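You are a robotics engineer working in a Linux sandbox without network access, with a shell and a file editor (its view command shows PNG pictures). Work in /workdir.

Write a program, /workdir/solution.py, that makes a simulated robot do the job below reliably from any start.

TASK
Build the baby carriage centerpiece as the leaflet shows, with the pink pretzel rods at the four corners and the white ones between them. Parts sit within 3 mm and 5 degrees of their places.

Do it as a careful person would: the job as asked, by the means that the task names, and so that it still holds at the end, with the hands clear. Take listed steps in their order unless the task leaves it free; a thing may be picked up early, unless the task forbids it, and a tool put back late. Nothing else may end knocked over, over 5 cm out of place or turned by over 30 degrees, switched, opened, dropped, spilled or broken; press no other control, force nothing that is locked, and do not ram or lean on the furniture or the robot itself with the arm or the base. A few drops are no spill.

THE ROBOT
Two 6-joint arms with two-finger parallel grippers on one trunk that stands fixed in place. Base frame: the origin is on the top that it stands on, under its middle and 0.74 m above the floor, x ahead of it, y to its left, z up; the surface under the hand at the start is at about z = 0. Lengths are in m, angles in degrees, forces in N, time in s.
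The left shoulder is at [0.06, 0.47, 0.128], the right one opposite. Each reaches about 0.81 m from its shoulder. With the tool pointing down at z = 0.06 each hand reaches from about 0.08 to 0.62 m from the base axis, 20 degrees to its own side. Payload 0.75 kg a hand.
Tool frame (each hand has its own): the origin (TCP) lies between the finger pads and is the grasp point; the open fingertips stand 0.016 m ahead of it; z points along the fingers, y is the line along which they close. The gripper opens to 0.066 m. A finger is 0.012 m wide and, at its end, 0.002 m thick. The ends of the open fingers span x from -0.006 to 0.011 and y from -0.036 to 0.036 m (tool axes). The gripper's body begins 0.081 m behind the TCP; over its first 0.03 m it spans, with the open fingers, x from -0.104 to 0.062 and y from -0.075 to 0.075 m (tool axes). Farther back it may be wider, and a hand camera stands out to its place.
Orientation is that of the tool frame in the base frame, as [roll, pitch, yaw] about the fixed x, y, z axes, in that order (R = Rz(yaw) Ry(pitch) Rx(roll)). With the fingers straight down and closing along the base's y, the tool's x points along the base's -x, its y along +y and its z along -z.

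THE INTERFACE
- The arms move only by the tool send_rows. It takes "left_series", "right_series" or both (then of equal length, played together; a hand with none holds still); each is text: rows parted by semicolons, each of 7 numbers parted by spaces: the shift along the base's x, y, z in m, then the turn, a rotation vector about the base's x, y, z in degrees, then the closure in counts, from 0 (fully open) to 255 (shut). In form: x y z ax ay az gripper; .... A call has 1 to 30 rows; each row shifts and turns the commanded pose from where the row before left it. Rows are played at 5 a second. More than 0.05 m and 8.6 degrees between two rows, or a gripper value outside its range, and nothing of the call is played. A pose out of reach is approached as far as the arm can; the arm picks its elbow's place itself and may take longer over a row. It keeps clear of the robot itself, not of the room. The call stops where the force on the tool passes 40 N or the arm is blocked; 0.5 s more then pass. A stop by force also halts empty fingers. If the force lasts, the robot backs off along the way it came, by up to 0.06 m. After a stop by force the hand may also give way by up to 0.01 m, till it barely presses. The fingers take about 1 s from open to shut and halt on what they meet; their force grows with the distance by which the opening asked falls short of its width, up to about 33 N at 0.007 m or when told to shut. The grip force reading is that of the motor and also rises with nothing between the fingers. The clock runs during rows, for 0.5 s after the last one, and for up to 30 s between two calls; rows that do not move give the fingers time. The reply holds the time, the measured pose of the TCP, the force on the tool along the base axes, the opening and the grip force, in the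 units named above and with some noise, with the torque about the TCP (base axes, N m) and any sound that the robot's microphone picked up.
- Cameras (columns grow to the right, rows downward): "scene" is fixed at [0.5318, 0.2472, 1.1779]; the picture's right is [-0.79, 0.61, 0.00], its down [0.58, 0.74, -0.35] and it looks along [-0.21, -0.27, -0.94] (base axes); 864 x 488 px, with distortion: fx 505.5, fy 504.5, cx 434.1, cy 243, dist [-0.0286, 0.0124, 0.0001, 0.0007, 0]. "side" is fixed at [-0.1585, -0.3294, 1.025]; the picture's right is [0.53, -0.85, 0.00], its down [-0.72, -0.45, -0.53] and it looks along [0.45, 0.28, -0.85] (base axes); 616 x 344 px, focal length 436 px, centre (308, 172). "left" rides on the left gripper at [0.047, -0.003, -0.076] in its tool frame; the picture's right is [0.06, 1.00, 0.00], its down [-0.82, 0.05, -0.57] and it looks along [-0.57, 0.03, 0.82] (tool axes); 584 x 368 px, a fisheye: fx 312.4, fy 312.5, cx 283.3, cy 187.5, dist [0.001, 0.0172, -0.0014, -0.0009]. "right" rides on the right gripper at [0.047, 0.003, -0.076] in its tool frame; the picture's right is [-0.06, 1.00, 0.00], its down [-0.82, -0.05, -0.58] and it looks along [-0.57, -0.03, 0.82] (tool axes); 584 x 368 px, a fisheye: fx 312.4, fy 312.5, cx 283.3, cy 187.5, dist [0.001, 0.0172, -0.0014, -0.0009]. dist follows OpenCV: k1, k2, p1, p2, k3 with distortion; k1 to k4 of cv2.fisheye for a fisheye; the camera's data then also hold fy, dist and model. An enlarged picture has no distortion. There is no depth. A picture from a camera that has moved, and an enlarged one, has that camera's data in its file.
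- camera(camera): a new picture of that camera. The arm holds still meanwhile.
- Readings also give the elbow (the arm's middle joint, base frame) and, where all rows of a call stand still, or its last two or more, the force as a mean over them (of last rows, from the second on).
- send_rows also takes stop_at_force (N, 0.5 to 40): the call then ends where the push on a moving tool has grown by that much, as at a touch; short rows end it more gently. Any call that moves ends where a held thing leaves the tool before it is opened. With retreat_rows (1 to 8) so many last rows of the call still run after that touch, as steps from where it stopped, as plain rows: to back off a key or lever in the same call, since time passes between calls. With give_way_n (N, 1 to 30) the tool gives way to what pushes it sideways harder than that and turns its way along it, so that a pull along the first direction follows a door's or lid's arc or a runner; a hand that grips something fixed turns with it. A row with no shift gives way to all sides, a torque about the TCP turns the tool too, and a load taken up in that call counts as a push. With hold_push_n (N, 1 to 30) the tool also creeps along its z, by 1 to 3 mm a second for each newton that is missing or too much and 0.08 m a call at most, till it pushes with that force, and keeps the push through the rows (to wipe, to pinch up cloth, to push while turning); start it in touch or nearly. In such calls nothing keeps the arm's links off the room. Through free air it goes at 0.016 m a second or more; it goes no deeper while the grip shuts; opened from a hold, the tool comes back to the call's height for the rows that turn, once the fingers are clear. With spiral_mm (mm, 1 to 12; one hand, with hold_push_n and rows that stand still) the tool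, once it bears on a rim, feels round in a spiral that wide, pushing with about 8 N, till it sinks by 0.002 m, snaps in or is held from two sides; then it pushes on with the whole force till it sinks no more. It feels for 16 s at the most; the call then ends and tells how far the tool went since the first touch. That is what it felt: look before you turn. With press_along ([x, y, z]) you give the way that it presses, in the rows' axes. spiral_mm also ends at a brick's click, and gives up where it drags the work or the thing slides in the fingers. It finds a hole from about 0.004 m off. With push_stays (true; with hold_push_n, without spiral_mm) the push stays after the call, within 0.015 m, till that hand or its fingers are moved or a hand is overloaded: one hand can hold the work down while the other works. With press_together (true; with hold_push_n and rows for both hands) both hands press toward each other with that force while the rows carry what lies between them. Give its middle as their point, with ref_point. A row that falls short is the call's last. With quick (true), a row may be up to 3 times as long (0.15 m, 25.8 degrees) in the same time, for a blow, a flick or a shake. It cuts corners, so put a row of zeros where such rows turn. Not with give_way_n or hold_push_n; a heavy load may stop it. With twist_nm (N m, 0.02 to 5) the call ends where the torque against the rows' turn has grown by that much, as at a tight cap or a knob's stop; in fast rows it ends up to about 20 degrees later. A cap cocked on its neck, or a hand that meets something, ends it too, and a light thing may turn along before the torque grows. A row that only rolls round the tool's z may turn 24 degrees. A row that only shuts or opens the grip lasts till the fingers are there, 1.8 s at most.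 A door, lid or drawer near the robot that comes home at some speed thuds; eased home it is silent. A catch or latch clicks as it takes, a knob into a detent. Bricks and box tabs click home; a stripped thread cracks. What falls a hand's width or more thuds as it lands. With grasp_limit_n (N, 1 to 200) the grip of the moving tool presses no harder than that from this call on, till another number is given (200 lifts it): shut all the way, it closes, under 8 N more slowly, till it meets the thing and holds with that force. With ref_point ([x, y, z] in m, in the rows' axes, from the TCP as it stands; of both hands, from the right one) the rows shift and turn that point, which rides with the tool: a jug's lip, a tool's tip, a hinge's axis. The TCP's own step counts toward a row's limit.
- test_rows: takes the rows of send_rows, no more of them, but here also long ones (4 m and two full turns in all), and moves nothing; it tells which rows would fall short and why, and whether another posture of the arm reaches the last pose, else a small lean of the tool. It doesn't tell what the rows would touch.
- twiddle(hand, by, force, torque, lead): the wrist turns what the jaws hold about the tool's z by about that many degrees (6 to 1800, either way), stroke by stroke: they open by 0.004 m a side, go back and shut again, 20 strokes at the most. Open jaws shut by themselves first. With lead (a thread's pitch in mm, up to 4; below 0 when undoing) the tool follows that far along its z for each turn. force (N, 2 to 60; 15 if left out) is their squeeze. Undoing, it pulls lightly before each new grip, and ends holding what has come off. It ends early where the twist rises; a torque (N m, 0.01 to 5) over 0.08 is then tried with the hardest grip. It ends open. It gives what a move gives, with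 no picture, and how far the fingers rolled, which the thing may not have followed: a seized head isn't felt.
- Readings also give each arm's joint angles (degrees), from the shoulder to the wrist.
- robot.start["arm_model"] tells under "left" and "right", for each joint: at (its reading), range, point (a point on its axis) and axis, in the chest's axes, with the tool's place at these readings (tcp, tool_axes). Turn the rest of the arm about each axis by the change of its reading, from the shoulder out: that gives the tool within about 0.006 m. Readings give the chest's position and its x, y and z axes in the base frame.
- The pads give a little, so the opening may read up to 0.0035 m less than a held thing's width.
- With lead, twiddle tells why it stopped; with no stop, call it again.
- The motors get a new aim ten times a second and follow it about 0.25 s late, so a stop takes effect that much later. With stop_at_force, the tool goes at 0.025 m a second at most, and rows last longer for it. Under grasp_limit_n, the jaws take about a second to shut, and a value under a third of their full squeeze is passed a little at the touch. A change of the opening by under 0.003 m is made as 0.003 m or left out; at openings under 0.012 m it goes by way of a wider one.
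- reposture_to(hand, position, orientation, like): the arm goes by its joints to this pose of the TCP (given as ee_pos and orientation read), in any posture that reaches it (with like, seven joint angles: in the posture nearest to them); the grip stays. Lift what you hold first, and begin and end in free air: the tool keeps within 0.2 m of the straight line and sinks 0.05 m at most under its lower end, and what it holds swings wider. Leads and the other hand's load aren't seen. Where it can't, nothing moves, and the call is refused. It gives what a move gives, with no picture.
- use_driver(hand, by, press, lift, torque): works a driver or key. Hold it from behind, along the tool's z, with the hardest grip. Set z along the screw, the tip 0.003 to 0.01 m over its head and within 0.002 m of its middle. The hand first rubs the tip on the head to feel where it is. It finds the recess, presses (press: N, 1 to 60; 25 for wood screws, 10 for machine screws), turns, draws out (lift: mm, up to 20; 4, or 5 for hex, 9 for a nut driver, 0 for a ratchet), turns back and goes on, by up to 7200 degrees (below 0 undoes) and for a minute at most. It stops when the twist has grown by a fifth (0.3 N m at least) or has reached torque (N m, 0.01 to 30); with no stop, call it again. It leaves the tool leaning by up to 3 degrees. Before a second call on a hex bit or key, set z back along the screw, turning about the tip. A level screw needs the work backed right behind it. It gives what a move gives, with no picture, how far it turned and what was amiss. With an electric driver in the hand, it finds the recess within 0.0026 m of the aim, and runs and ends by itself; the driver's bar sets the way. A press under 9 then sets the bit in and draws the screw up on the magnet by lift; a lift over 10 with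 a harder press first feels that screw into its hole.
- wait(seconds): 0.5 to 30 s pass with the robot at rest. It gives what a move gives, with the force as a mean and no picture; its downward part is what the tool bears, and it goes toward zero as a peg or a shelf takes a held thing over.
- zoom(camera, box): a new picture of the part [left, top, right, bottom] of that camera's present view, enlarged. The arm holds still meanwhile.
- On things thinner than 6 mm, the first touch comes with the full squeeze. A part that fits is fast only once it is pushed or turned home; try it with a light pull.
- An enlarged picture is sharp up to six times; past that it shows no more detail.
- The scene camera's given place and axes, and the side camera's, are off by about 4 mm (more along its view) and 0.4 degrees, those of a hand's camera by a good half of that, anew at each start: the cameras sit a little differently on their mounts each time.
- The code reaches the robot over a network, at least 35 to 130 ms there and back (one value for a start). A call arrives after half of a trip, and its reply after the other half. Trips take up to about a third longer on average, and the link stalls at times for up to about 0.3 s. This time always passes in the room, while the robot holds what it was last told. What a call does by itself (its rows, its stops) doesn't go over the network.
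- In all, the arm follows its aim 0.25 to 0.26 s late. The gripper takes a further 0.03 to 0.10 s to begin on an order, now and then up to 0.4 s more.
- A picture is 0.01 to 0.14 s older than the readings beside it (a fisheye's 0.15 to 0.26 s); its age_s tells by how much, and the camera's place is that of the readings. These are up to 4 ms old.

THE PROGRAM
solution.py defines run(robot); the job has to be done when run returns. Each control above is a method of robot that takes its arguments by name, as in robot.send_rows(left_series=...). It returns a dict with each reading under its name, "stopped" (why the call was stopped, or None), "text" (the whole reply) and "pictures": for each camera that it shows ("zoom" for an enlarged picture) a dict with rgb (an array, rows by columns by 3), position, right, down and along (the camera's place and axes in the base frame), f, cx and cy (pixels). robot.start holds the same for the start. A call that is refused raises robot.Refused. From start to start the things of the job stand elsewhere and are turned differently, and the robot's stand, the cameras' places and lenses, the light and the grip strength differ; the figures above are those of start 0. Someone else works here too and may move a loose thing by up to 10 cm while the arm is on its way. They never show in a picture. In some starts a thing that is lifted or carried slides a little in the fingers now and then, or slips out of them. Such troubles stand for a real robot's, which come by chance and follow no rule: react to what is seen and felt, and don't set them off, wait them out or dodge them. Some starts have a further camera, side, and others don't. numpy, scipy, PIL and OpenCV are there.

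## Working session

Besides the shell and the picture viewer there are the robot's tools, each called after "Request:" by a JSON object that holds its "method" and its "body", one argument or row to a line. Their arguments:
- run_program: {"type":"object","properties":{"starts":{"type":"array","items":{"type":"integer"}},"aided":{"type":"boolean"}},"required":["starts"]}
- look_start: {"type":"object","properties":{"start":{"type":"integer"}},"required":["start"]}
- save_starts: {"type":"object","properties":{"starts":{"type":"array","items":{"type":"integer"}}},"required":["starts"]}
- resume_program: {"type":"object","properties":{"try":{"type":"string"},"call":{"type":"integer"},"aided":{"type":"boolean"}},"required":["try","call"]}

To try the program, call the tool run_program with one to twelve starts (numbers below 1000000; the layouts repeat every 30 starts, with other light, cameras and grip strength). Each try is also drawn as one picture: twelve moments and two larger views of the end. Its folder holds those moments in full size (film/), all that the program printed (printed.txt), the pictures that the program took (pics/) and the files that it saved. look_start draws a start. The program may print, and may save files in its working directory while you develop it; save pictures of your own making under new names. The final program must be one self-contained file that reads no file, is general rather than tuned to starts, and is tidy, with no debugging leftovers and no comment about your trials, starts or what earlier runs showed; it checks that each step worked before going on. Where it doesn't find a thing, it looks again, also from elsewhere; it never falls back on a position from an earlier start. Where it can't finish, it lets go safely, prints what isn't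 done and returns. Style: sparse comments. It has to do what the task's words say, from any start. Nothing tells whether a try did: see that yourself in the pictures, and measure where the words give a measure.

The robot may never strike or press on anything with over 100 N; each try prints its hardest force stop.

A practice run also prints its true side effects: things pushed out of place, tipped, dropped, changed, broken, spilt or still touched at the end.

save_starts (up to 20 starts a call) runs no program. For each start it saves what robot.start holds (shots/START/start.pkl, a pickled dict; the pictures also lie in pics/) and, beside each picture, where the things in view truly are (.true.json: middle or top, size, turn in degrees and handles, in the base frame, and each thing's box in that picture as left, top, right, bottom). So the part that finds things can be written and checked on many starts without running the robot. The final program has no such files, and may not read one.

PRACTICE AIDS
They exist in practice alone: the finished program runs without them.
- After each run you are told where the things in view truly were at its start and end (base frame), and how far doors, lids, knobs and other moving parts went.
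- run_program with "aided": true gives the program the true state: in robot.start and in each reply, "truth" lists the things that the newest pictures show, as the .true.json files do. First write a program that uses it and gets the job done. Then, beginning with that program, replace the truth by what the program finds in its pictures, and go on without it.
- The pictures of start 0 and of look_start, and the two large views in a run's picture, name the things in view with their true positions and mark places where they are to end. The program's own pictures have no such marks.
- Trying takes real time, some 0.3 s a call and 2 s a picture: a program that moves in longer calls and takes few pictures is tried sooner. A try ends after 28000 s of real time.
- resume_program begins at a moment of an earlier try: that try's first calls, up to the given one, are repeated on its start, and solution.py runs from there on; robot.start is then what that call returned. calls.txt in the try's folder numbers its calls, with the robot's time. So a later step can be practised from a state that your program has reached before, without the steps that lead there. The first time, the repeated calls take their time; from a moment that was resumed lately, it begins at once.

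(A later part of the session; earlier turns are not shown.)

```bash
cd /workdir && cat src/c_parts.py src/d_search.py src/e_belief.py
```

```text
# ---------------------------------------------------------------- the parts

def mm(*values):
    return np.array(values, float) * MM


SIDES = (1, -1)
QUADRANTS = [(a, b) for a in SIDES for b in SIDES]
UPRIGHT = turn(EX, np.pi / 2)
PAD = mm(3, 0, 8)
OPEN = 0.0659


class Kind:
    """A kind of thing: its looks, collision boxes (mm), grasps, symmetries, poses at rest and the grip that it bears (N)."""

    def __init__(self, name, shape, boxes, grasps=(), turns=(), rests=(np.eye(4),), spin=None, tips=((0, 0, 0),), squeeze=200):
        self.name, self.shape, self.grasps, self.rests, self.spin = name, shape, list(grasps), rests, spin
        self.tips, self.squeeze = mm(*tips), squeeze
        self.turns = [np.eye(4), *turns]
        self.boxes = np.sort(np.array(boxes, float).reshape(-1, 3, 2), 2) * MM
        grids = [np.meshgrid(*[np.linspace(a, b, int((b - a) / 0.02) + 2) for a, b in box]) for box in self.boxes]
        self.points = np.concatenate([np.stack(g, -1).reshape(-1, 3) for g in grids])
        self.middle = (self.points.min(0) + self.points.max(0)) / 2


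class Grasp:
    """A tool pose in a part's frame, the width that the fingers meet and how much it is disliked."""

    def __init__(self, T, width, cost):
        self.T, self.width, self.cost = T, width, cost
        self.opening = min(width + 0.015, OPEN)


def pinches(point, closing, along, width, tilts, cost=0.0, best=0, depth=8):
    """Grasps that close along one axis, the tool leaning about it; the tips go depth mm beyond the point."""
    return [Grasp(tool_pose(mm(*point), rot(np.multiply(closing, t * DEG)) @ along, np.multiply(closing, s))
                  @ pose(-mm(3.5, 0, 16 - depth)), width * MM, cost + ((abs(t) - best) / 45) ** 2)
            for t in tilts for s in SIDES]


def leanings(*angles):
    return sorted({s * a for a in angles for s in SIDES})


def around(axis, step):
    return [turn(axis, a * DEG) for a in range(step, 360, step)]


def peg(shape, foot, tip, r, chamfer):
    foot, tip = mm(*foot), mm(*tip)
    neck = tip - unit(tip - foot) * chamfer * MM
    shape.tube(foot, neck, r * MM, DOWEL).tube(neck, tip, r * MM, DOWEL, rings=(0, 1), r_end=(r - chamfer) * MM)


def slotted_block(shape, x, low, top):
    shape.box(mm(x - 11, x + 11), mm(-9, 9), mm(low, top), DOWEL)
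    shape.box(mm(x - 4.5, x + 4.5), mm(-2.5, 2.5), mm(top - 0.1, top + 0.02), DARK)


def chassis_kind():
    s = Shape().box(mm(-95, 95), mm(-48, 48), mm(37, 45), WOOD).box(mm(-82, 82), mm(-40, 40), mm(0, 37), WOOD)
    boxes, grasps = [(-95, 95, -48, 48, 37, 45), (-82, 82, -40, 40, 0, 37)], []
    post = mm((77, 30), (83.5, 30), (83.5, 35), (88.5, 35), (88.5, 30), (95, 30), (95, 48), (77, 48), (77, 41.5),
              (82, 41.5), (82, 36.5), (77, 36.5))
    for a, b in QUADRANTS:
        for x0, x1, y0, y1 in mm((77, 95, 41.5, 48), (82, 95, 36.5, 41.5), (77, 95, 35, 36.5), (77, 83.5, 30, 35),
                                 (88.5, 95, 30, 35)):
            s.box((a * x0, a * x1), (b * y0, b * y1), mm(45, 100), WOOD, weight=0)
        for u, v in zip(post * (a, b), np.roll(post * (a, b), -1, 0)):
            s.lines += [(np.r_[u, 0.1], np.r_[v, 0.1], 1), (np.r_[u, 0.045], np.r_[u, 0.1], 1)]
        peg(s, (a * 89, b * 42, 100), (a * 89, b * 42, 112), 3.5, 1.3)
        s.tube(mm(a * 56, b * 40, 30), mm(a * 56, b * 50, 30), 0.009, DOWEL)
        peg(s, (a * 56, b * 50, 30), (a * 56, b * 72, 30), 4, 1.1)
        boxes += [(a * 77, a * 95, b * 30, b * 48, 45, 100), (a * 85.5, a * 92.5, b * 38.5, b * 45.5, 100, 112),
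                  (a * 52, a * 60, b * 40, b * 72, 26, 34)]
        for closing in (EX, EY):
            grasps += pinches((a * 86, b * 39, 91), closing, -EZ, 18, leanings(0, 20, 40), depth=14)
    return Kind('chassis', s, boxes, grasps, around(EZ, 180))


ROD_HOLES = [(x, y) for x in (-18, 20, 58) for y in (-34, 0, 34) if (x, y) != (20, 0)]


def deck_kind():
    s = Shape().box(mm(-100, 100), mm(-52, 52), mm(0, 26), WHITE)
    for a, b in QUADRANTS:
        s.hole(mm(a * 89, b * 42, 26), EZ, 0.004)
    for b in SIDES:
        s.hole(mm(89, b * 20, 26), EZ, 0.00375)
    for x, y in ROD_HOLES:
        s.hole(mm(x, y, 26), EZ, 0.0065)
    for x in (-80, -52):
        peg(s, (x, 0, 26), (x, 0, 37.5), 4, 1.2)
    slotted_block(s, 20, 26, 52)
    grasps = (pinches((20, 0, 43), EX, -EZ, 22, leanings(0, 15, 30, 45), depth=12)
              + pinches((20, 0, 43), EY, -EZ, 18, leanings(0, 15, 30, 45), cost=0.6, depth=12))
    return Kind('deck', s, [(-100, 100, -52, 52, 0, 26), (9, 31, -9, 9, 26, 52), (-84, -48, -4, 4, 26, 38)], grasps,
                tips=[(a * 89, b * 42, 0) for a, b in QUADRANTS])


def panel_kind(name, half):
    s = Shape().box(mm(-half, half), mm(-2.1, 2.1), mm(0, 54), PINK)
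    grasps = pinches((0, 0, 46), EY, -EZ, 4, leanings(0, 15, 30, 45), depth=16)
    return Kind(name, s, [(-half, half, -2, 2, 0, 54)], grasps, around(EZ, 180),
                [shift(z=0.002) @ UPRIGHT], tips=[(a * half, 0, 0) for a in SIDES])


def wheel_kind():
    s = Shape().tube(mm(0, -6.05, 0), mm(0, 6.05, 0), 0.0273, TEAL)
    for b in SIDES:
        s.tube(mm(0, b * 5, 0), mm(0, b * 6.07, 0), 0.0221, COATING, rings=(0, 1))
        s.tube(mm(0, b * 5, 0), mm(0, b * 6.1, 0), 0.01, DOWEL, rings=(0, 1))
        s.hole(mm(0, b * 6.1, 0), EY, 0.0057, 0.7)
    spins = [np.eye(4)] + around(EY, 30)
    grasps = [g for S in spins for g in pinches((0, 0, 0), S[:3, 0], -S[:3, 2], 55, leanings(35, 45, 55), best=42, depth=7)]
    return Kind('wheel', s, [(-27.5, 27.5, -6, 6, -15, 15), (-15, 15, -6, 6, -27.5, 27.5), (-23, 23, -6, 6, -23, 23)],
                grasps, spins[1:] + [turn(EZ, np.pi) @ S for S in spins], [shift(z=0.006) @ UPRIGHT], EY)


def hood_kind():
    s = Shape()

    def arc(r, a):
        return np.c_[0.03 - r * np.sin(a), r * np.cos(a)]

    for y in (mm(-28.7, -24.9), mm(24.9, 28.7)):
        s.prism(np.r_[mm((30, 0)), arc(0.0599, np.linspace(0, np.pi / 2, 9))], *y, PINK, UPRIGHT, creases=False)
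        s.lines += [(mm(30, v, 0), mm(30, v, 60), 1) for v in y / MM]
    a = np.linspace(0, 82, 6) * DEG
    for i in range(5):
        s.prism(np.r_[arc(0.06, a[i:i + 2]), arc(0.056, a[i:i + 2][::-1])], -0.0249, 0.0249, PINK if i % 2 else WHITE, UPRIGHT)
    s.box(mm(-30, 30), mm(-24.9, 24.9), mm(0, 8.1), PINK).hole(mm(16, 0, 8.1), EZ, 0.005)
    grasps = pinches((7, 0, 26), EY, -EZ, 58, leanings(0, 15, 30, 45))
    for b in SIDES:
        grasps += pinches((2, b * 27, 14), EX, rot(EX * b * -30 * DEG) @ -EZ, 58, leanings(0, 15, 30), cost=3, depth=6)
    return Kind('hood', s, [(-30, 30, -29, 29, 0, 35), (-18, 30, -29, 29, 35, 60)], grasps, tips=[(-12, 0, 0), (16, 0, 0)])


def handle_kind():
    grip = np.array([22.3, 0, 70.5])
    s = Shape().tube(mm(*grip) - mm(0, 26.7, 0), mm(*grip) + mm(0, 26.7, 0), 0.008, TEAL)
    for y in (-20, 20):
        s.tube(mm(0, y, 0), mm(0, y, 1.2), 0.00225, DOWEL, rings=(1, 0), r_end=0.00345)
        s.tube(mm(0, y, 1.2), mm(0, y, 42.2), 0.00345, DOWEL, rings=(0, 0))
        s.tube(mm(0, y, 42.2), mm(grip[0], y, grip[2]), 0.00345, DOWEL, rings=(0, 0))
    grasps = pinches(grip, EY, -EZ, 54, leanings(0, 15, 28, 40, 52, 68) + [-85, -100], depth=4)
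    for R in (rot(EY * -a * DEG) for a in (45, 68, 93, 115)):
        grasps += pinches(grip, R[:, 0], -R[:, 2], 16, leanings(0, 20, 40), cost=3, depth=3)
    for y in (-20, 20):
        grasps += pinches((0, y, 36), EY, -EZ, 7, (-40, -54, -68, -85, -100), cost=2, depth=5)
    boxes = [(-4, 4, b * 16, b * 24, 0, 46) for b in SIDES] + [(0, 20, b * 16, b * 24, 44, 64) for b in SIDES]
    return Kind('handle', s, boxes + [(15, 30, -27, 27, 63, 78)], grasps, rests=[shift(z=0.003) @ turn(EY, 68.5 * DEG)],
                tips=[(0, -20, 0), (0, 20, 0)])


def rod_kind(name, paint):
    r, top = 0.0075, 0.1225
    s = Shape().tube(mm(0, 0, 0), mm(0, 0, 44.3), 0.00595, CRUST, rings=(1, 0))
    s.tube(mm(0, 0, 44.3), (0, 0, top), r, COATING, rings=(1, 0))
    a = np.linspace(0, 1.45, 5)
    for u, v in zip(a, a[1:]):
        s.tube((0, 0, top + r * np.sin(u)), (0, 0, top + r * np.sin(v)), r * np.cos(u), paint, rings=(0, 0.5), r_end=r * np.cos(v))
    grasps = [g for a in np.arange(0, 180, 15) * DEG
              for g in pinches((0, 0, 117), (np.cos(a), np.sin(a), 0), -EZ, 15, leanings(0, 15, 30, 45), best=10, depth=16)]
    return Kind(name, s, [(-7.5, 7.5, -7.5, 7.5, 0, 130)], grasps, around(EZ, 15),
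                [shift(z=0.0072) @ turn(EY, np.pi / 2)], EZ, squeeze=5)


def sign_kind():
    s = Shape().box(mm(-4, 4), mm(-2, 2), mm(0, 125), WOOD)
    t = np.linspace(0, np.pi, 21)
    half = np.c_[16 * np.sin(t) ** 3, 13 * np.cos(t) - 5 * np.cos(2 * t) - 2 * np.cos(3 * t) - np.cos(4 * t)]
    half = half * 0.0018125 + (0, 0.1484)
    for a in SIDES:
        rim = half * (a, 1)
        for piece in (rim[2:15], np.r_[rim[[2, 14, 16]], [(0, rim[16, 1]), (0, rim[2, 1])]], rim[[16, 18, 2]]):
            piece = piece[ConvexHull(piece).vertices]
            s.prism(piece, -0.0035, 0.0035, PINK, UPRIGHT, weight=0)
        s.lines += [((u[0], y, u[1]), (v[0], y, v[1]), 1) for u, v in zip(rim[2:18], rim[3:]) for y in (-0.0035, 0.0035)]
    grasps = pinches((0, 0, 149), EY, -EZ, 7, leanings(0, 15, 30, 45, 60), depth=16)
    return Kind('sign', s, [(-4, 4, -2, 2, 0, 125), (-29, 29, -3.5, 3.5, 125, 170)], grasps, around(EZ, 180),
                [shift(z=0.002) @ turn(EX, 89.3 * DEG)])


def rod_rack_kind():
    s = Shape().box(mm(-56, 116), mm(-122.5, 29.5), mm(0, 26), BOARD)
    slotted_block(s, 0, 26, 52)
    for y in (22, -18):
        s.hole(mm(70.5, y, 26), EZ, 0.00375)
    return Kind('rod rack', s, [(-56, 116, -122.5, 29.5, 0, 26), (-11, 11, -9, 9, 26, 52)])


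def leaflet_kind():
    s = Shape().prism(mm((0, 0), (148, 0), (148, 257)), -0.21, 0.21, WHITE, UPRIGHT)
    return Kind('leaflet', s, [(x, 152, -212, 212, 0, (x + 20) * 1.74) for x in range(-2, 130, 16)])


CHASSIS, DECK, WHEEL, HOOD, HANDLE, SIGN = chassis_kind(), deck_kind(), wheel_kind(), hood_kind(), handle_kind(), sign_kind()
LONG_PANEL, END_PANEL = panel_kind('long panel', 81.5), panel_kind('end panel', 34.5)
WHITE_ROD, PINK_ROD = rod_kind('white rod', WHITE), rod_kind('pink rod', PINK)
ROD_RACK, LEAFLET = rod_rack_kind(), leaflet_kind()
PANEL_RACK = Kind('panel rack', Shape().box(mm(-100, 100), mm(-193, 50.5), mm(0, 19.5), BOARD), [(-100, 100, -193, 51, 0, 20)])

STOCK = {
    PANEL_RACK: [(LONG_PANEL, pose(mm(0, y, 8))) for y in (-26, 26)] + [(END_PANEL, pose(mm(x, -78, 8))) for x in (-50, 50)]
    + [(WHEEL, pose(mm(x, y, 35.3))) for y in (-173, -128) for x in (-45, 45)],
    ROD_RACK: [(SIGN, pose(mm(0, 0, 28)))] + [(WHITE_ROD, pose(mm(x, y, 8))) for y in (-54.5, -98.5) for x in (-30, 10, 50, 90)],
}


class Seat:
    """A part's place on the chassis or the deck, how far it slides in (mm) and the way out."""

    def __init__(self, base, T, stroke, way=EZ):
        self.base, self.T, self.stroke, self.way = base, T, stroke * MM, way


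def rod_seats(corner):
    return [Seat(DECK, pose(mm(x, y, 6)), 20) for x, y in ROD_HOLES if (x != 20 and y != 0) == corner]


# The leaflet's steps, grouped by what the arms can do without moving the carriage.
STAGES = [
    [(LONG_PANEL, [Seat(CHASSIS, pose(mm(0, b * 39, 45)), 55) for b in SIDES]),
     (END_PANEL, [Seat(CHASSIS, flat(a * 0.086, 0, np.pi / 2, 0.045), 55) for a in SIDES])],
    [(DECK, [Seat(CHASSIS, pose(mm(0, 0, 100)), 12)])],
    [(WHEEL, [Seat(CHASSIS, pose(mm(a * 56, b * 56, 30)), 22, b * EY) for a, b in QUADRANTS])],
    [(HOOD, [Seat(DECK, pose(mm(-68, 0, 26)), 11.5)]),
     (HANDLE, [Seat(DECK, pose(mm(89, 0, 5)), 21)]),
     (WHITE_ROD, rod_seats(False)),
     (PINK_ROD, rod_seats(True)),
     (SIGN, [Seat(DECK, pose(mm(20, 0, 28)), 24)])],
]


# ---------------------------------------------------------------- the robot's body

def finger_ring(b, width, z, pad=0.0):
    s = (0.0155 - z) / 0.041
    x0, x1, y0, y1 = mm(-1.1, 8.9, -0.1, 1.3) + s * mm(-14.8, 7.9, 4.1, 18.9) + pad * np.array([-1, 1, -0.3, 1])
    return np.array([(x, b * (width / 2 + y), z + pad) for x, y in ((x0, y0), (x1, y0), (x1, y1), (x0, y1))])


def finger_outline(width):
    s = Shape()
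    for b in SIDES:
        tip, root = finger_ring(b, width, 0.0155), finger_ring(b, width, -0.0255)
        s.frustum(tip, root, FINGER, 0)
        s.lines += [(tip[0], tip[1], 1), (tip[1], tip[2], 1), (tip[0], root[0], 1), (tip[2], root[2], 1)]
    return s


def hand_mask(width):
    """The gripper as something that hides the view."""
    s = Shape()
    for b in SIDES:
        middle = finger_ring(b, width, -0.0255, 0.0008)
        y0, y1 = b * (width / 2 + 0.007), b * (width / 2 + 0.034)
        s.frustum(finger_ring(b, width, 0.0155, 0.0008), middle, ROBOT, 0)
        s.frustum(middle, np.array([(-0.03, y0, -0.062), (0.031, y0, -0.062), (0.031, y1, -0.062), (-0.03, y1, -0.062)]), ROBOT, 0)
        s.box(mm(-24, 24), (y0, y1), mm(-85, -62), ROBOT, weight=0)
    s.box(mm(-42, 27), mm(-77, 77), mm(-132, -80), ROBOT, weight=0)
    s.box(mm(-106, -40), mm(-23, 23), mm(-150, -78), ROBOT, weight=0)
    s.box(mm(25, 64), mm(-14, 14), mm(-125, -84), ROBOT, weight=0)
    return s.tube(mm(0, 0, -225), mm(0, 0, -130), 0.042, ROBOT, weight=0)


BODY = mm(*[(x, y, -104, 27) for x in (-17, 4) for y in (-54, -27, 0, 27, 54)], (50, 0, -80, 17), (42, 0, -104, 22),
          (-55, 0, -122, 28), (-78, 0, -103, 31), (-72, 0, -130, 28), (0, 0, -145, 42), (0, 0, -175, 42), (0, 0, -205, 45))


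def hand_balls(width):
    """Balls (x, y, z, radius) that cover the fingers, and after them the gripper's body."""
    balls = []
    for z, x0, x1, y, r in mm((14, 0, 8, 1.2, 1.5), (9, -1.5, 8, 2.6, 2.3), (2, -3, 8.5, 4.6, 3.6), (-7, -4.5, 8.5, 7, 5.3),
                              (-18, -6.5, 8.5, 10, 7.5), (-32, -10, 11, 14, 10), (-48, -15, 17, 18, 13), (-65, -15, 17, 20, 14)):
        balls += [(x, b * (width / 2 + y), z, r) for x in np.linspace(x0, x1, 3) for b in SIDES]
    return np.r_[balls, BODY]


# ---------------------------------------------------------------- searching a picture for things on the table

CELL, LEVEL = 0.0025, 0.008
TINTS = {TEAL: (0, -1, 0), PINK: (0, 0.45, -0.8), WHITE: (0.6, 0, -0.4)}


class Template:
    """Edge and colour samples of a shape as seen from above."""

    def __init__(self, shape):
        centre, radius = shape.bounds
        self.centre, self.radius = np.r_[centre[:2], 0], np.linalg.norm((shape.corners() - centre)[:, :2], axis=1).max()
        eye = self.centre + (0.001, 0.002, 3.0)
        view = View(dict(rgb=np.zeros((1600, 1600, 3), np.uint8), position=eye, right=EX, down=-EY, along=-EZ, f=8000, cx=800, cy=800))
        e = Edges(shape, np.eye(4), view, step=8)
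        rows = np.flatnonzero(np.abs(e.along[:, 2]) < 0.9)
        rows = rows[np.unique(np.linspace(0, len(rows) - 1, 110).astype(int))]
        self.edges = [(p - self.centre, np.arctan2(n[1], n[0]), tuple(CONTRAST[a, b]))
                      for p, n, a, b in zip(e.P[rows], e.across[rows], *e.paint[:, rows])]
        spots = self.centre + np.c_[np.random.default_rng(0).uniform(-radius, radius, (6000, 2)), np.zeros(6000)]
        t, paint, _ = shape.cast(eye, unit(spots - eye))
        hits = eye + unit(spots - eye) * np.minimum(t, 9)[:, None] - self.centre
        self.spots = [(hits[i], p) for p in TINTS for i in np.flatnonzero(paint == p)[:min(24, (paint == p).sum() // 3)]]


class Ground:
    """A picture laid out on level planes over a patch of the table."""

    def __init__(self, view, low, high):
        self.view, self.eye, self.low, self.high = view, view.T, low, high
        c = np.log(view.rgb.astype(np.float32) + 24) @ OPPONENTS
        self.colours = cv2.GaussianBlur(c, (0, 0), max(0.5, 0.4 * CELL * view.f / max(view.T[2, 3], 0.2)))

    def plane(self, xs, ys, z):
        """The colours on a plane, and their gradients."""
        X, Y = np.meshgrid(xs, ys, indexing='ij')
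        self.view.T = self.eye
        uv = self.view.pixels(np.c_[X.ravel(), Y.ravel(), np.full(X.size, z)]).reshape(X.shape + (2,))
        c = cv2.remap(self.colours, uv.astype(np.float32), None, cv2.INTER_LINEAR, borderMode=cv2.BORDER_REPLICATE)
        seen = self.view.inside(uv, 1)
        gx, gy = (cv2.Sobel(c, -1, i, 1 - i, ksize=3, scale=1 / (8 * 0.03)) * seen[..., None] for i in (0, 1))
        return (c - np.median(c[seen][::7], 0) if seen.any() else c) * seen[..., None], gx, gy

    @staticmethod
    def edge_map(gx, gy, sector, contrast):
        c, s = float(np.cos(sector * np.pi / 12)), float(np.sin(sector * np.pi / 12))
        across, along = gx * c + gy * s, gx * s - gy * c
        g = np.maximum(cv2.transform(across * across - 3 * along * along, np.ones((1, 3))), 0)
        if any(contrast):
            g *= cv2.transform(across, np.array([contrast], float)) > 0
        return cv2.dilate((g / (g + 2) * 255).astype(np.uint8), np.ones((2, 2), np.uint8))

    def search(self, template, count):
        """The best few poses on the table, each with a score from 0 to 1."""
        m, found = int(template.radius / CELL) + 2, []
        xs, ys = (np.arange(a - m * CELL, b + m * CELL, CELL) for a, b in zip(self.low, self.high))
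        nx, ny = len(xs) - 2 * m, len(ys) - 2 * m
        yaws = np.linspace(0, 2 * np.pi, int(np.clip(template.radius / CELL * 3.2, 36, 150)), endpoint=False)
        scores = np.zeros((len(yaws), nx, ny), np.uint16)

        def vote(k, p, layer):
            i, j = m + np.round(rot(EZ * yaws[k])[:2] @ p / CELL).astype(int)
            scores[k] += layer[i:i + nx, j:j + ny]

        for level in {round(p[2] / LEVEL) for p, *_ in template.edges + template.spots}:
            (colours, gx, gy), maps = self.plane(xs, ys, level * LEVEL), {}
            for p, angle, contrast in [e for e in template.edges if round(e[0][2] / LEVEL) == level]:
                for k, yaw in enumerate(yaws):
                    key = round((angle + yaw) / np.pi * 12) % (24 if any(contrast) else 12), contrast
                    if key not in maps:
                        maps[key] = self.edge_map(gx, gy, *key)
                    vote(k, p, maps[key])
            for p, paint in [s for s in template.spots if round(s[0][2] / LEVEL) == level]:
                if paint not in maps:
                    maps[paint] = (np.clip(colours @ np.float32(TINTS[paint]) / 0.4, 0, 1) * 255).astype(np.uint8)
                for k in range(len(yaws)):
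                    vote(k, p, maps[paint])
        for _ in range(count):
            k, i, j = np.unravel_index(scores.argmax(), scores.shape)
            T = flat(xs[i + m], ys[j + m], yaws[k]) @ pose(-template.centre)
            found.append((scores[k, i, j] / (255 * len(template.edges + template.spots)), T))
            near = (k + np.arange(-(len(yaws) // 14), len(yaws) // 14 + 1)) % len(yaws)
            scores[near, max(i - 6, 0):i + 7, max(j - 6, 0):j + 7] = 0
        return found


# ---------------------------------------------------------------- one Kalman filter over all poses

def adjoint(T):
    R = T[:3, :3]
    A = np.zeros((6, 6))
    A[:3, :3] = A[3:, 3:] = R
    A[:3, 3:] = np.cross(T[:3, 3], R.T).T
    return A


def moved_cov(cov, T):
    """A covariance given in the frame T, seen from the frame in which T is given."""
    return adjoint(T) @ cov @ adjoint(T).T


class Belief:
    def __init__(self):
        self.P, self.frames = np.zeros((0, 0)), []

    def grow(self, frame, cov):
        self.P = block_diag(self.P, cov)
        self.frames.append(frame)
        return slice(len(self.P) - len(cov), len(self.P))

    def link(self, a, b):
        """How the state's errors move frame b relative to frame a, in b's axes."""
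        return adjoint(inv(b.T)) @ (b.sensitivity() - (a.sensitivity() if a else 0))

    def doubt(self, a, b):
        H = self.link(a, b)
        return H @ self.P @ H.T

    def observe(self, a, b, info, pull):
        """Takes in a measurement of b relative to a, given in information form about the present estimate."""
        def between():
            return inv(a.T) @ b.T if a else b.T

        H = self.link(a, b)
        PH = self.P @ H.T
        S = H @ PH
        gain = np.linalg.inv(np.eye(6) + info @ S)
        goal = between() @ twist(S @ gain @ pull)
        step = PH @ gain @ pull
        for _ in range(3):
            for frame in self.frames:
                frame.correct(step[frame.at])
            step = PH @ np.linalg.solve(S + 1e-10 * np.eye(6), untwist(inv(between()) @ goal))
        self.P = self.P - PH @ gain @ info @ PH.T
        self.P = (self.P + self.P.T) / 2


class Frame:
    """A pose relative to a parent frame, with its share of the filter's state."""

    def __init__(self, belief, parent, local, cov):
        self.belief, self.parent, self.local = belief, parent, local
        self.at = belief.grow(self, cov)

    @property
    def T(self):
        return self.parent.T @ self.local if self.parent else self.local

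    def sensitivity(self):
        S = self.parent.sensitivity() if self.parent else np.zeros((6, len(self.belief.P)))
        S[:, self.at] = adjoint(self.T)
        return S

    def correct(self, step):
        self.local = self.local @ twist(step)

    def loosen(self, cov):
        self.belief.P[self.at, self.at] += cov

    def reset(self, parent, local, cov):
        self.parent, self.local = parent, local
        self.belief.P[self.at] = self.belief.P[:, self.at] = 0
        self.loosen(cov)

    def attach(self, parent):
        H, P = self.belief.link(parent, self), self.belief.P
        self.parent, self.local = parent, inv(parent.T) @ self.T if parent else self.T
        P[self.at] = H @ P
        P[:, self.at] = P @ H.T

    def rides_on(self, other):
        return self is other or bool(self.parent) and self.parent.rides_on(other)


class Thing(Frame):
    def __init__(self, belief, kind, parent, local, cov):
        super().__init__(belief, parent, local, cov)
        self.kind, self.seat = kind, None

    @property
    def root(self):
        return self.parent.root if isinstance(self.parent, Thing) else self
```

```bash
cd /workdir && cat src/f_arm.py src/g_plan.py
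```

```text
# ---------------------------------------------------------------- the arms

def read_pose(reply, side):
    return pose(reply[side + '_ee_pos'], Rotation.from_euler('xyz', reply[side + '_orientation'], degrees=True).as_matrix())


def read_joints(reply, side):
    """Joint angles from the joint and the pose readings together, which is finer than either."""
    q = np.array(reply[side + '_joint angles'])[[0, 1, 3, 4, 5, 6]] * DEG * SPIN[side]
    T, F = read_pose(reply, side), fk(side, q)
    weight = np.r_[[1 / 5e-5] * 3, [1 / (0.05 * DEG)] * 9]
    miss = np.r_[T[:3, 3] - F[:3, 3], rotvec(T[:3, :3] @ F[:3, :3].T), np.zeros(6)]
    return q + np.linalg.lstsq(np.r_[jacobian(side, q), np.eye(6)] * weight[:, None], miss * weight, rcond=None)[0]


def loads(side, q):
    """Rough gravity torques on the joints, in N m."""
    frames = chain(side, q)
    places = np.array([f[:3, 3] for f in frames])
    axes = np.array([f[:3, k] for f, k in zip(frames, (2, 1, 1, 2, 1, 2))])
    masses = [(1, 8.0, 0.3 * places[1] + 0.7 * places[2]), (2, 7.0, (places[2] + places[4]) / 2),
              (4, 7.0, 0.55 * places[4] + 0.45 * places[6])]
    return np.array([sum(w * axes[j] @ np.cross(c - places[j], -EZ) for last, w, c in masses if j <= last) for j in range(6)])


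def friction(side, q):
    """Middle and half width of the band in which each joint may rest off its aim."""
    g = loads(side, q)
    middle = np.array([0, 0.2, 0, 0, 0, 0]) + np.array([0, 0.19, 0.12, 0.46, 0.46, 0]) * g
    half = np.array([0.14, 0.47, 0.48, 0.16, 0.22, 0.13]) + np.array([0, 0.09, 0, 0, 0, 0]) * np.abs(g)
    return middle * DEG, half * DEG


class Arm(Frame):
    """An arm. Its state is the offset of the true joint angles from those read; its frame is the true tool frame."""

    def __init__(self, robot, belief, side):
        self.robot, self.side, self.parent, self.belief = robot, side, None, belief
        self.at = belief.grow(self, np.diag((np.array([1, 1.2, 1.2, 2.2, 2.5, 2.2]) * DEG) ** 2))
        self.offset, self.q, self.held, self.closure = np.zeros(6), read_joints(robot.start, side), None, 0
        self.width = robot.start[side + '_gripper_width']
        self.mount = inv(fk(side, self.q)) @ View(robot.start['pictures'][side]).T
        self.camera = Frame(belief, self, self.mount, spread(2, 2, 2.5, 0.25, 0.25, 0.25))
        self.command, self.aim, self.astray = None, None, True
        self.trim, self.trim_cov = np.zeros((6, 2)), np.tile(np.diag([0.08, 0.05]) ** 2 * DEG ** 2, (6, 1, 1))

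    @property
    def joints(self):
        return self.q + self.offset

    @property
    def T(self):
        return fk(self.side, self.joints)

    def sensitivity(self):
        J = jacobian(self.side, self.joints)
        S = np.zeros((6, len(self.belief.P)))
        S[:, self.at] = np.r_[J[:3] + np.cross(self.T[:3, 3], J[3:].T).T, J[3:]]
        return S

    def correct(self, step):
        self.offset = self.offset + step

    def note(self, q):
        travel = np.abs(q - self.q)
        share = np.minimum((travel + 0.2 * travel.max()) / 0.5, 1)
        self.loosen(np.diag((0.3 * DEG * share) ** 2 + (0.03 * DEG) ** 2 * np.minimum(travel / (0.3 * DEG), 1)))
        self.q = q

    def read(self, reply):
        self.note(read_joints(reply, self.side))
        self.width = reply[self.side + '_gripper_width']

    def band(self, q):
        middle, half = friction(self.side, q)
        return middle + self.trim[:, 0], np.maximum(half + self.trim[:, 1], 0.4 * half)

    def learn(self, lag, moved, way):
        """Updates each joint's band from how far it stayed off its aim after a move in free air."""
        middle, half = self.band(self.q)
        sweep = min(np.abs(moved[:3]).max() / 0.3, 1)
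        self.trim_cov += np.diag([0.004 + 0.035 * sweep, 0.002 + 0.015 * sweep]) ** 2 * DEG ** 2
        miss = np.clip(lag - middle + way * half, -0.5 * DEG, 0.5 * DEG)
        for j in np.flatnonzero(way * (sweep < 0.15)):
            h, P = np.array([1, -way[j]]), self.trim_cov[j]
            gain = P @ h / (h @ P @ h + (0.14 * DEG) ** 2)
            self.trim[j] += gain * miss[j]
            P -= np.outer(gain, h @ P)

    def resync(self):
        """Gives the arm an absolute aim; rows only ever add to it."""
        self.astray = False
        T = fk(self.side, self.q - self.band(self.q)[0])
        angles = np.round(Rotation.from_matrix(T[:3, :3]).as_euler('xyz', degrees=True), 1)
        self.command = pose(np.round(T[:3, 3], 4), Rotation.from_euler('xyz', angles, degrees=True).as_matrix())
        like = np.insert(self.q * SPIN[self.side], 2, 0) / DEG
        self.read(self.robot.reposture_to(hand=self.side, position=self.command[:3, 3].tolist(), orientation=angles.tolist(),
                                          like=like.round(1).tolist()))
        self.aim = ik(self.side, self.command, self.q)

    def rows_to(self, aim):
        aim = np.r_[aim[:2], max(aim[2], 22 * DEG), aim[3:]]
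        goal, rows = fk(self.side, aim), []
        distance, angle = gap(self.command, goal)
        for left in range(int(max(distance / 0.048, angle / (8.3 * DEG))) + 1, 0, -1):
            T = blend(self.command, goal, 1 / left)
            step = np.round(T[:3, 3] - self.command[:3, 3], 4)
            spin = np.round(rotvec(T[:3, :3] @ self.command[:3, :3].T) / DEG, 1)
            self.command = pose(self.command[:3, 3] + step, rot(spin * DEG) @ self.command[:3, :3])
            rows.append(' '.join([f'{v:.4f}' for v in step] + [f'{v:.1f}' for v in spin] + [str(self.closure)]))
        self.aim = ik(self.side, self.command, aim)
        return rows

    def send(self, rows, **options):
        for i in range(0, len(rows), 30):
            reply = self.robot.send_rows(**{self.side + '_series': ';'.join(rows[i:i + 30])}, **options)
            self.read(reply)
            if reply['stopped']:
                self.command, self.aim, self.astray = fk(self.side, self.q), self.q.copy(), True
                return reply['stopped']

    def still(self, count):
        return [f'0 0 0 0 0 0 {self.closure}'] * count

    def follow(self, path, free=True):
        """Moves through postures, leading each joint by its friction; returns why it was stopped, if it was."""
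        before, rows = self.q, []
        path = np.r_[[self.q], np.array(path) - self.offset]
        steps = np.diff(path, axis=0)
        ways = np.sign(steps) * (np.abs(steps).sum(0) > 0.02 * DEG)
        for q, way in zip(path, np.r_[ways[:1], ways]):
            middle, half = self.band(q)
            rows += self.rows_to(q - middle + way * half)
        lead = self.aim
        stopped = self.send(rows + self.still(2) + self.rows_to(path[-1] - middle))
        trace('log', 'move', self.side, before, path[-1], self.q, lead, ways[-1], self.trim.copy(), free, len(rows), bool(self.held))
        if free and not stopped:
            self.learn(self.q - lead, self.q - before, ways[-1])
        return stopped

    def glide(self, goal, step=0.012, free=True):
        path = tool_line(self.side, self.joints, goal, step)
        if path is None:
            raise Failed(f'a pose is out of the {self.side} arm\'s reach')
        return self.follow(path, free)

    def settle(self, goal, near=0.8 * MM, tries=3):
        for _ in range(tries):
            distance, angle = gap(self.T, goal)
            if distance + 0.03 * angle < near or self.glide(goal):
                break

    def grip(self, width, **options):
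        self.closure = int(np.clip(round(255 * (1 - width / OPEN)), 0, 255))
        return self.send(self.still(2), **options)


# ---------------------------------------------------------------- planning

FURNITURE = mm(((-50, 50), (-50, 50), (0, 60)), ((-32, 32), (-32, 32), (0, 1100)), ((-600, 1200), (584, 900), (0, 1500)),
               ((190, 1200), (-900, -535), (0, 270)), ((-50, 170), (360, 580), (0, 25)), ((-50, 170), (-580, -360), (0, 25)),
               ((-10, 130), (400, 540), (0, 170)), ((-10, 130), (-540, -400), (0, 170)), ((740, 1200), (-600, 600), (0, 150)))


def posture_cost(q):
    if q is None or (q < Q_LOW + 4 * DEG).any() or (q > Q_HIGH - 4 * DEG).any() or q[2] < 40 * DEG or q[4] < 15 * DEG:
        return np.inf
    d = q / DEG
    over = np.array([(56 - d[2]) / 10, (d[2] - 150) / 15, (30 - d[4]) / 12, (d[4] - 112) / 8, (abs(d[3]) - 70) / 60,
                     (abs(d[5]) - 150) / 20, (-45 - d[1]) / 30])
    return (np.maximum(over, 0) ** 2).sum()


def arm_balls(side, q, hand):
    """Balls over the whole arm; hand holds those that ride with the tool."""
    frames = chain(side, q)
    elbow, wrist = frames[2][:3, 3], frames[4][:3, 3]
    links = [np.r_[elbow + s * (wrist - elbow), 0.045] for s in (0, 0.2, 0.4, 0.6, 0.8)]
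    links += [np.r_[apply(frames[1], (0, y, UPPER)), 0.026] for y in (-0.02, 0.02)]
    return np.r_[np.c_[apply(frames[-1], hand[:, :3]), hand[:, 3]], links]


def carried(kind, in_hand):
    return np.c_[apply(in_hand, kind.points), np.zeros(len(kind.points))]


class Room:
    """Obstacles: the table, boxes for furniture and things, balls for another arm."""

    def __init__(self, things, balls=None):
        parts = [(FURNITURE, np.eye(4))] + [(kind.boxes, T) for kind, T in things]
        self.R = np.concatenate([[T[:3, :3]] * len(boxes) for boxes, T in parts])
        self.centre = np.concatenate([apply(T, boxes.mean(2)) for boxes, T in parts])
        self.half = np.concatenate([np.ptp(boxes, axis=2) / 2 for boxes, _ in parts])
        self.extent = np.einsum('nij,nj->ni', np.abs(self.R), self.half)
        self.balls = balls

    def clearance(self, balls, enough=0.04, table=True):
        P, r = balls[:, :3], balls[:, 3]
        low, high = (P - r[:, None]).min(0) - enough, (P + r[:, None]).max(0) + enough
        least = min(enough, (P[:, 2] - r).min()) if table else enough
        near = ((self.centre + self.extent > low) & (self.centre - self.extent < high)).all(1)
        if near.any():
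            d = np.abs((P - self.centre[near, None]) @ self.R[near]) - self.half[near, None]
            least = min(least, (np.sqrt((np.maximum(d, 0) ** 2).sum(2)) + np.minimum(d.max(2), 0) - r).min())
        if self.balls is not None:
            least = min(least, (cdist(P, self.balls[:, :3]) - r[:, None] - self.balls[:, 3]).min())
        return least


def joint_line(side, a, b, step=0.02):
    """Postures from a (left out) to b, about one step of the hand apart."""
    sweep = np.abs(b - a) @ (0.45, 0.45, 0.35, 0.2, 0.2, 0.15)
    return [a + s * (b - a) for s in np.linspace(0, 1, int(sweep / step) + 2)[1:]]


def tool_line(side, q, goal, step=0.01):
    """Postures along the straight line to a tool pose, or None if it leaves the arm's reach."""
    start, path = fk(side, q), [q]
    distance, angle = gap(start, goal)
    for s in np.linspace(0, 1, int(max(distance, angle * 0.15) / step) + 2)[1:]:
        q = ik(side, blend(start, goal, s), path[-1])
        if q is None or (q < Q_LOW).any() or (q > Q_HIGH).any() or q[2] < 28 * DEG:
            return None
        path.append(q)
    return path[1:]


def route(side, start, goal, hand, room):
    """Corners of a free path in joint space; near its ends it may be as tight as they are."""
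    def free(q):
        return room.clearance(arm_balls(side, q, hand))

    def passable(a, b, margin):
        line = joint_line(side, a, b, 0.015)
        for i in sorted(range(len(line)), key=lambda i: (i % 8 != 3, i % 2)):
            need = min([margin] + [least + 0.08 * np.abs(line[i] - q).max() for q, least in ends])
            if free(line[i]) < need:
                return False
        return True

    ends = [(q, free(q) - 0.002) for q in (start, goal)]
    if passable(start, goal, 0.022):
        return [start, goal]
    rng, paths = np.random.default_rng(0), []
    for k in range(1200):
        back, fold, pitch, swing = rng.uniform((0, -35, -25, -25), (50, 30, 25, 25)) * DEG * rng.uniform(0.15, 1)
        lift = np.array([swing * (k % 3 == 0), -back, fold, 0, back - fold + pitch * (k % 4 == 0), 0])
        shares = [(rng.uniform(),), (0, 1), np.sort(rng.uniform(size=2)), (0, 0.5, 1)][k % 7 % 4]
        vias = [start + np.clip(s + rng.normal(size=6) * 0.35 * (k % 5 > 1), 0, 1) * (goal - start) + lift * rng.uniform(0, 1.5)
                for s in shares]
        for q in vias:
            q[4] = np.clip(q[4], 20 * DEG, 120 * DEG)
        if all(posture_cost(q) < np.inf for q in vias):
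            paths.append([start, *vias, goal])
    paths.sort(key=lambda corners: np.linalg.norm(np.diff(corners, axis=0) * (1, 1, 1, 0.4, 0.4, 0.2), axis=1).sum())
    for margin in (0.022, 0.012):
        for corners in paths:
            if all(free(q) > margin for q in corners[1:-1]) and all(passable(a, b, margin) for a, b in zip(corners, corners[1:])):
                return corners
    return None


def viewpoints(side, mount, focus, distances, heights=(20, 35, 50, 65, 80)):
    """Postures, with their costs, from which the hand camera has the focus in the free part of its picture."""
    sight = unit((-0.3, 0, 1))
    base = tool_pose(mount[:3, 3], sight, EY)
    for distance in distances:
        for height in np.array(heights) * DEG:
            for bearing in np.arange(0, 360, 15) * DEG:
                out = np.r_[np.cos(height) * np.array([np.cos(bearing), np.sin(bearing)]), np.sin(height)]
                eye = tool_pose(focus + distance * out, -out, np.cross(EZ, out))
                for roll in np.array([0, 180, 60, -60, 120, -120]) * DEG:
                    q = ik(side, eye @ turn(EZ, roll) @ inv(base))
                    if posture_cost(q) < 3:
                        yield posture_cost(q), q, eye[:3, 3]
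```

```bash
cd /workdir && cat src/h_world.py
```

```text
# ---------------------------------------------------------------- looking

ON_TABLE = spread(8, 8, 0.1, 0.03, 0.03, 5)
PARKED = np.array([0, -50, 115, 0, 105, 0]) * DEG


class Missing(Failed):
    """A thing is not where it was believed to be."""

    def __init__(self, thing):
        super().__init__(f'the {thing.kind.name} is not where it was')
        self.thing = thing


class World:
    """The robot, the things around it and what is known of their poses."""

    def __init__(self, robot):
        self.robot, self.belief, self.things, self.templates = robot, Belief(), [], {}
        self.arms = {side: Arm(robot, self.belief, side) for side in SHOULDER}
        self.cameras = {side: arm.camera for side, arm in self.arms.items()}
        self.lenses = {name: View(pic) for name, pic in robot.start['pictures'].items()}
        self.fixed = [name for name in ('scene', 'side') if name in self.lenses]
        for name in self.fixed:
            self.cameras[name] = Frame(self.belief, None, self.lenses[name].T, spread(4, 4, 7, 0.4, 0.4, 0.4))

    def other(self, arm):
        return next(a for a in self.arms.values() if a is not arm)

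    def add(self, kind, parent, local, cov):
        self.things.append(Thing(self.belief, kind, parent, local, cov))
        return self.things[-1]

    def all_of(self, *kinds):
        return [t for t in self.things if t.kind in kinds]

    def masks(self, arm, q=None):
        frames = chain(arm.side, arm.joints if q is None else q)
        links = Shape()
        for a, b, r in ((1, 2, 0.06), (2, 4, 0.042)):
            links.tube(frames[a][:3, 3], frames[b][:3, 3], r, ROBOT, weight=0)
        return [(hand_mask(arm.width), frames[-1]), (links, np.eye(4))]

    def scenery(self, but=()):
        return ([(t.kind.shape, t.T) for t in self.things if t not in but]
                + [m for arm in self.arms.values() for m in self.masks(arm)])

    def hand(self, arm, width=None):
        balls = hand_balls(arm.width if width is None else width)
        return np.r_[balls, carried(arm.held.kind, arm.held.local)] if arm.held else balls

    def room(self, arm, but=(), alone=False):
        other = self.other(arm)
        balls = arm_balls(other.side, other.joints, self.hand(other)) + (0, 0, 0, 0.02)
        return Room([(t.kind, t.T) for t in self.things if t not in but and t is not arm.held], None if alone else balls)

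    def travel(self, arm, goal):
        if arm.astray:
            arm.resync()
        corners = route(arm.side, arm.joints, goal, self.hand(arm), self.room(arm))
        if corners is None:
            raise Failed(f'no free way for the {arm.side} arm')
        path = []
        for a, b in zip(corners, corners[1:]):
            line = joint_line(arm.side, a, b, 0.04 if arm.held else 0.05)
            path += line[:-1] + [0.3 * line[-2 % len(line)] + 0.7 * b, b]
        if arm.follow(path):
            raise Failed(f'the {arm.side} arm was stopped on its way')

    def park(self, arm):
        if np.abs(arm.joints - PARKED).max() > 6 * DEG:
            self.travel(arm, PARKED + arm.offset * (0, 0, 0, 1, 1, 1))

    def in_sight(self, name, things):
        """The points on some things' edges that a camera should see now; None if there are hardly any."""
        lens = self.lenses[name]
        lens.T = self.cameras[name].T
        points = np.concatenate([apply(t.T, Edges(t.kind.shape, t.T, lens, self.scenery([t]), 6).P) for t in things])
        return points if len(points) > 5 else None

    def picture(self, name, points=None, margin=0.0):
        """A whole picture, or one enlarged to the given points."""
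        lens = self.lenses[name]
        lens.T = self.cameras[name].T
        if points is None:
            reply = self.robot.camera(camera=name)
            view = View(reply['pictures'][name])
        else:
            uv = np.clip(lens.pixels(points), 0, lens.size)
            middle = (uv.min(0) + uv.max(0)) / 2
            size = np.ptp(uv, axis=0) + 2 * margin * lens.f / np.linalg.norm(points.mean(0) - lens.T[:3, 3])
            shape = np.ones(2) if name in self.arms else lens.size / lens.size[0]
            size = shape * np.clip((size / shape).max(), lens.size[0] / 6, (lens.size / shape).min())
            corner = np.clip(middle - size / 2, 0, lens.size - size)
            reply = self.robot.zoom(camera=name, box=np.r_[corner, corner + size].astype(int).tolist())
            view = View(reply['pictures']['zoom'])
        for side, arm in self.arms.items():
            if side == name:
                arm.note(ik(name, view.T @ inv(arm.mount), arm.q))
            elif side + '_ee_pos' in reply:
                arm.read(reply)
        view.name, view.T = name, self.cameras[name].T
        return view

    def fit(self, view, thing, extra=0.0, with_load=False):
        """The best fit of a thing near where it is believed to be; extra is a covariance to search in addition."""
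        camera = self.cameras[view.name]
        view.T, T = camera.T, thing.T
        load = [t for t in self.things if t is not thing and t.rides_on(thing)] if with_load else []
        shape, others = thing.kind.shape, self.scenery([thing] + load)
        if load:
            shape = Shape().add(shape)
            for t in load:
                shape.add(t.kind.shape, inv(T) @ t.T, 0.6)
        cov = 2 * self.belief.doubt(camera, thing) + spread(0.15, 0.15, 0.15, 0.1, 0.1, 0.1) + extra
        e = Edges(shape, T, view, others, step=12)
        if len(e.P) < 4:
            return None
        blur = np.percentile(np.sqrt(np.einsum('ij,jk,ik->i', e.J, cov, e.J)), 85) * 2
        metres = np.median(e.depth) / view.f
        starts = [T] + (shift_search(shape, T, view, min(blur * 1.2, 150), others, 3) if blur > 12 else [])
        reach = min(blur, max(12, blur * 0.4)) * metres
        best = max((Fit(shape, start, [view], cov, others, reach, T) for start in starts), key=lambda f: f.support * f.count ** 0.2)
        trace('fit', view, thing, best, shape, others, blur)
        return best if best.count >= 10 else None

    def see(self, view, thing, least=0.45, extra=None, with_load=False):
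        """Fits a thing and takes the result in; None if it is hardly in view, else whether it was there."""
        fit = self.fit(view, thing, 0.0 if extra is None else extra, with_load)
        if fit is None:
            return None
        if fit.support >= least:
            if extra is not None:
                thing.loosen(extra)
            self.belief.observe(self.cameras[view.name], thing, fit.info, fit.pull)
        return fit.support >= least

    def calibrate_mount(self, arm):
        view = self.lenses[arm.side]
        view.T = arm.camera.T
        shape, cov = finger_outline(arm.width), 2 * self.belief.doubt(arm.camera, arm)
        fit = max((Fit(shape, T, [view], cov, (), 3 * MM, arm.T) for T in shift_search(shape, arm.T, view, 24, (), 4)),
                  key=lambda f: f.support)
        if fit.support > 0.4:
            self.belief.observe(arm.camera, arm, fit.info, fit.pull)

    def whole(self, kind):
        """A thing's shape with all that stands on it."""
        shape = Shape().add(kind.shape)
        known = self.all_of(kind) if kind in (CHASSIS, *STOCK) else []
        for base in known:
            for t in self.things:
                if t is not base and t.rides_on(base):
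                    shape.add(t.kind.shape, inv(base.T) @ t.T)
        for part, T in () if known else STOCK.get(kind, ()):
            shape.add(part.shape, T)
        return shape

    def locate(self, kind, ground, but=()):
        """Searches for a kind of thing on the table and checks the likely places in enlarged pictures."""
        shape, name, likely = self.whole(kind), ground.view.name, []
        drift = self.cameras[name].T @ inv(ground.eye)
        for rest in kind.rests:
            template = Template(Shape().add(shape, rest))
            likely += [(score, drift @ T @ rest, rest) for score, T in ground.search(template, 8)]
        room = Room([(t.kind, t.T) for t in self.things if t not in but and not t.parent and t.kind is not LEAFLET])
        likely = [c for c in sorted(likely, key=lambda c: -c[0])
                  if room.clearance(np.r_[apply(c[1], kind.middle)[:2], 0.012, 0][None], table=False) > 0]
        others, best = self.scenery(but), (0.0, None)
        for _ in range(4):
            if not likely or best[0] > 0.62:
                break
            view = self.picture(name, apply(likely[0][1], shape.corners()), 0.025)
            here = [np.linalg.norm(apply(c[1], kind.middle) - apply(likely[0][1], kind.middle)) < 0.04 for c in likely]
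            for _, T, rest in [c for c, near in zip(likely, here) if near][:4]:
                cov = moved_cov(spread(4, 4, 5, 0.6, 0.6, 4), inv(rest))
                fit = Fit(shape, T, [view], cov, others, 5 * MM)
                fit = Fit(shape, fit.T, [view], cov, others, 2.5 * MM)
                trace('locate', view, kind, fit, shape, others, 0)
                if fit.count > 25 and fit.support > best[0]:
                    best = fit.support, (fit, rest, view)
            likely = [c for c, near in zip(likely, here) if not near]
        return best

    def settle_on_table(self, thing, fit, rest, view):
        thing.reset(None, fit.T, np.eye(6) * 0.02 ** 2)
        self.belief.observe(self.cameras[view.name], thing, fit.info, np.zeros(6))
        self.level(thing, rest)

    def level(self, thing, rest=np.eye(4)):
        """Takes in that a thing lies on the table."""
        level = thing.T @ inv(rest)
        miss = untwist(inv(thing.T) @ flat(level[0, 3], level[1, 3], yaw_of(level)) @ rest)
        loose = 0.1 if thing.kind in (CHASSIS, DECK, HOOD, *STOCK) else 2.0
        info = np.linalg.inv(moved_cov(spread(1e3, 1e3, loose, loose, loose, 1e3), inv(rest)))
        self.belief.observe(None, thing, info, info @ miss)

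    def outlooks(self, low, high):
        """Pictures of a patch of the table: from the fixed cameras, then from the hands at several places."""
        for arm in self.arms.values():
            self.park(arm)
        for name in self.fixed:
            yield Ground(self.picture(name), low, high)
        xs, ys = (np.linspace(a, b, 2 * int((b - a) / 0.35) + 3)[1::2] for a, b in zip(low, high))
        for focus in [np.array([x, y, 0]) for x in xs for y in ys]:
            for arm in sorted(self.arms.values(), key=lambda a: np.linalg.norm(SHOULDER[a.side] - focus)):
                if not arm.held and self.go_look(arm, focus[None], (0.36, 0.44), 65):
                    yield Ground(self.picture(arm.side), np.maximum(low, focus[:2] - 0.25), np.minimum(high, focus[:2] + 0.25))
                    self.park(arm)
                    break

    def go_look(self, arm, keys, distances, height, room=None, scenery=None, taste=lambda out: 0):
        """Takes a hand camera to where it sees the key points, best from about the given height in degrees."""
        room, focus = room or self.room(arm), keys.mean(0)
        scenery = [(t.kind.shape, t.T) for t in self.things if t is not arm.held] if scenery is None else scenery
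        options = list(viewpoints(arm.side, arm.mount, focus, distances))
        here = apply(inv(arm.camera.T), focus)
        if unit(here) @ unit((0, -0.3, 1)) > 0.95 and 0.85 * min(distances) < np.linalg.norm(here) < 1.15 * max(distances):
            options.append((-2.0, arm.joints, arm.camera.T[:3, 3]))
        if not options:
            return False
        eyes = np.array([eye for _, _, eye in options])
        hidden = np.mean([cast_all(scenery, key, unit(eyes - key))[0] < np.linalg.norm(eyes - key, axis=1) for key in keys], 0)
        scores = [0.25 * cost + 4 * h + 0.15 * np.abs(q - arm.joints).sum() + taste(unit(eye - focus))
                  + ((np.arcsin(unit(eye - focus)[2]) / DEG - height) / 25) ** 2 for (cost, q, eye), h in zip(options, hidden)]
        hand, tried, arm.closure = self.hand(arm, OPEN), 0, 0
        for k in np.argsort(scores):
            q = options[k][1]
            if room.clearance(arm_balls(arm.side, q, hand)) > 0.025:
                trace('vantage', arm.side, options[k][2] - focus, 'hidden', float(hidden[k]), 'score', float(scores[k]))
                tried += 1
                if options[k][0] < 0 or self.try_travel(arm, q):
                    return True
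                if tried > 3:
                    break
        return False

    def try_travel(self, arm, goal):
        try:
            self.travel(arm, goal)
        except Failed:
            return False
        return True

    def rod_colours(self, view, rack):
        """Each rod's kind by the redness of its top; None unless they part clearly into four and four."""
        eye, redness = view.T[:3, 3], []
        rods = [(WHITE_ROD.shape, rack @ T) for kind, T in STOCK[ROD_RACK] if kind is WHITE_ROD]
        scenery = self.scenery() + rods + [(SIGN.shape, rack @ STOCK[ROD_RACK][0][1])]
        for _, T in rods:
            spots = apply(T, mm(0, 0, 124) + np.random.default_rng(0).uniform(-3, 3, (60, 3)) * MM)
            free = cast_all(scenery, eye, unit(spots - eye))[0] > np.linalg.norm(spots - eye, axis=1) - 0.015
            uv = view.pixels(spots)
            rgb = sample(view.rgb, uv[free & view.inside(uv)]) + 8.0 if (free & view.inside(uv)).sum() > 20 else np.full((1, 3), np.nan)
            redness.append(np.median(np.log(rgb[:, 0] / rgb[:, 1])))
        white, pink = np.sort(redness)[3:5]
        trace('redness', np.array(redness))
        if np.isfinite(redness).all() and pink - white > 0.07:
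            return [PINK_ROD if r > white else WHITE_ROD for r in redness]

    def survey(self):
        missing = [CHASSIS, PANEL_RACK, ROD_RACK, DECK, LEAFLET, HOOD, HANDLE]
        for count, ground in enumerate(self.outlooks((0, -0.62), (0.78, 0.55))):
            for kind in list(missing):
                support, found = self.locate(kind, ground)
                trace('survey', ground.view.name, kind.name, round(support, 2))
                if support < (0.55 if count + 1 < len(self.fixed) else 0.47):
                    continue
                rods = self.rod_colours(found[2], found[0].T) if kind is ROD_RACK else []
                if rods is None:
                    continue
                thing = self.add(kind, None, found[0].T, ON_TABLE)
                for part, T in STOCK.get(kind, ()):
                    self.add(rods.pop(0) if part is WHITE_ROD else part, thing, T, spread(0.6, 0.6, 0.3, 2, 2, 1))
                self.settle_on_table(thing, *found)
                missing.remove(kind)
            if not missing:
                return
        raise Failed('not found: ' + ', '.join(kind.name for kind in missing))

    def refind(self, thing):
        """Finds a thing that was moved on the table."""
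        load, was = [t for t in self.things if t.rides_on(thing)], thing.T
        middle = apply(was, thing.kind.middle)[:2]
        for ground in self.outlooks(middle - 0.16, middle + 0.16):
            support, found = self.locate(thing.kind, ground, load)
            trace('refind', ground.view.name, thing.kind.name, round(support, 2))
            if support > 0.47:
                self.settle_on_table(thing, *found)
                return
        raise Failed(f'the {thing.kind.name} cannot be found')
```

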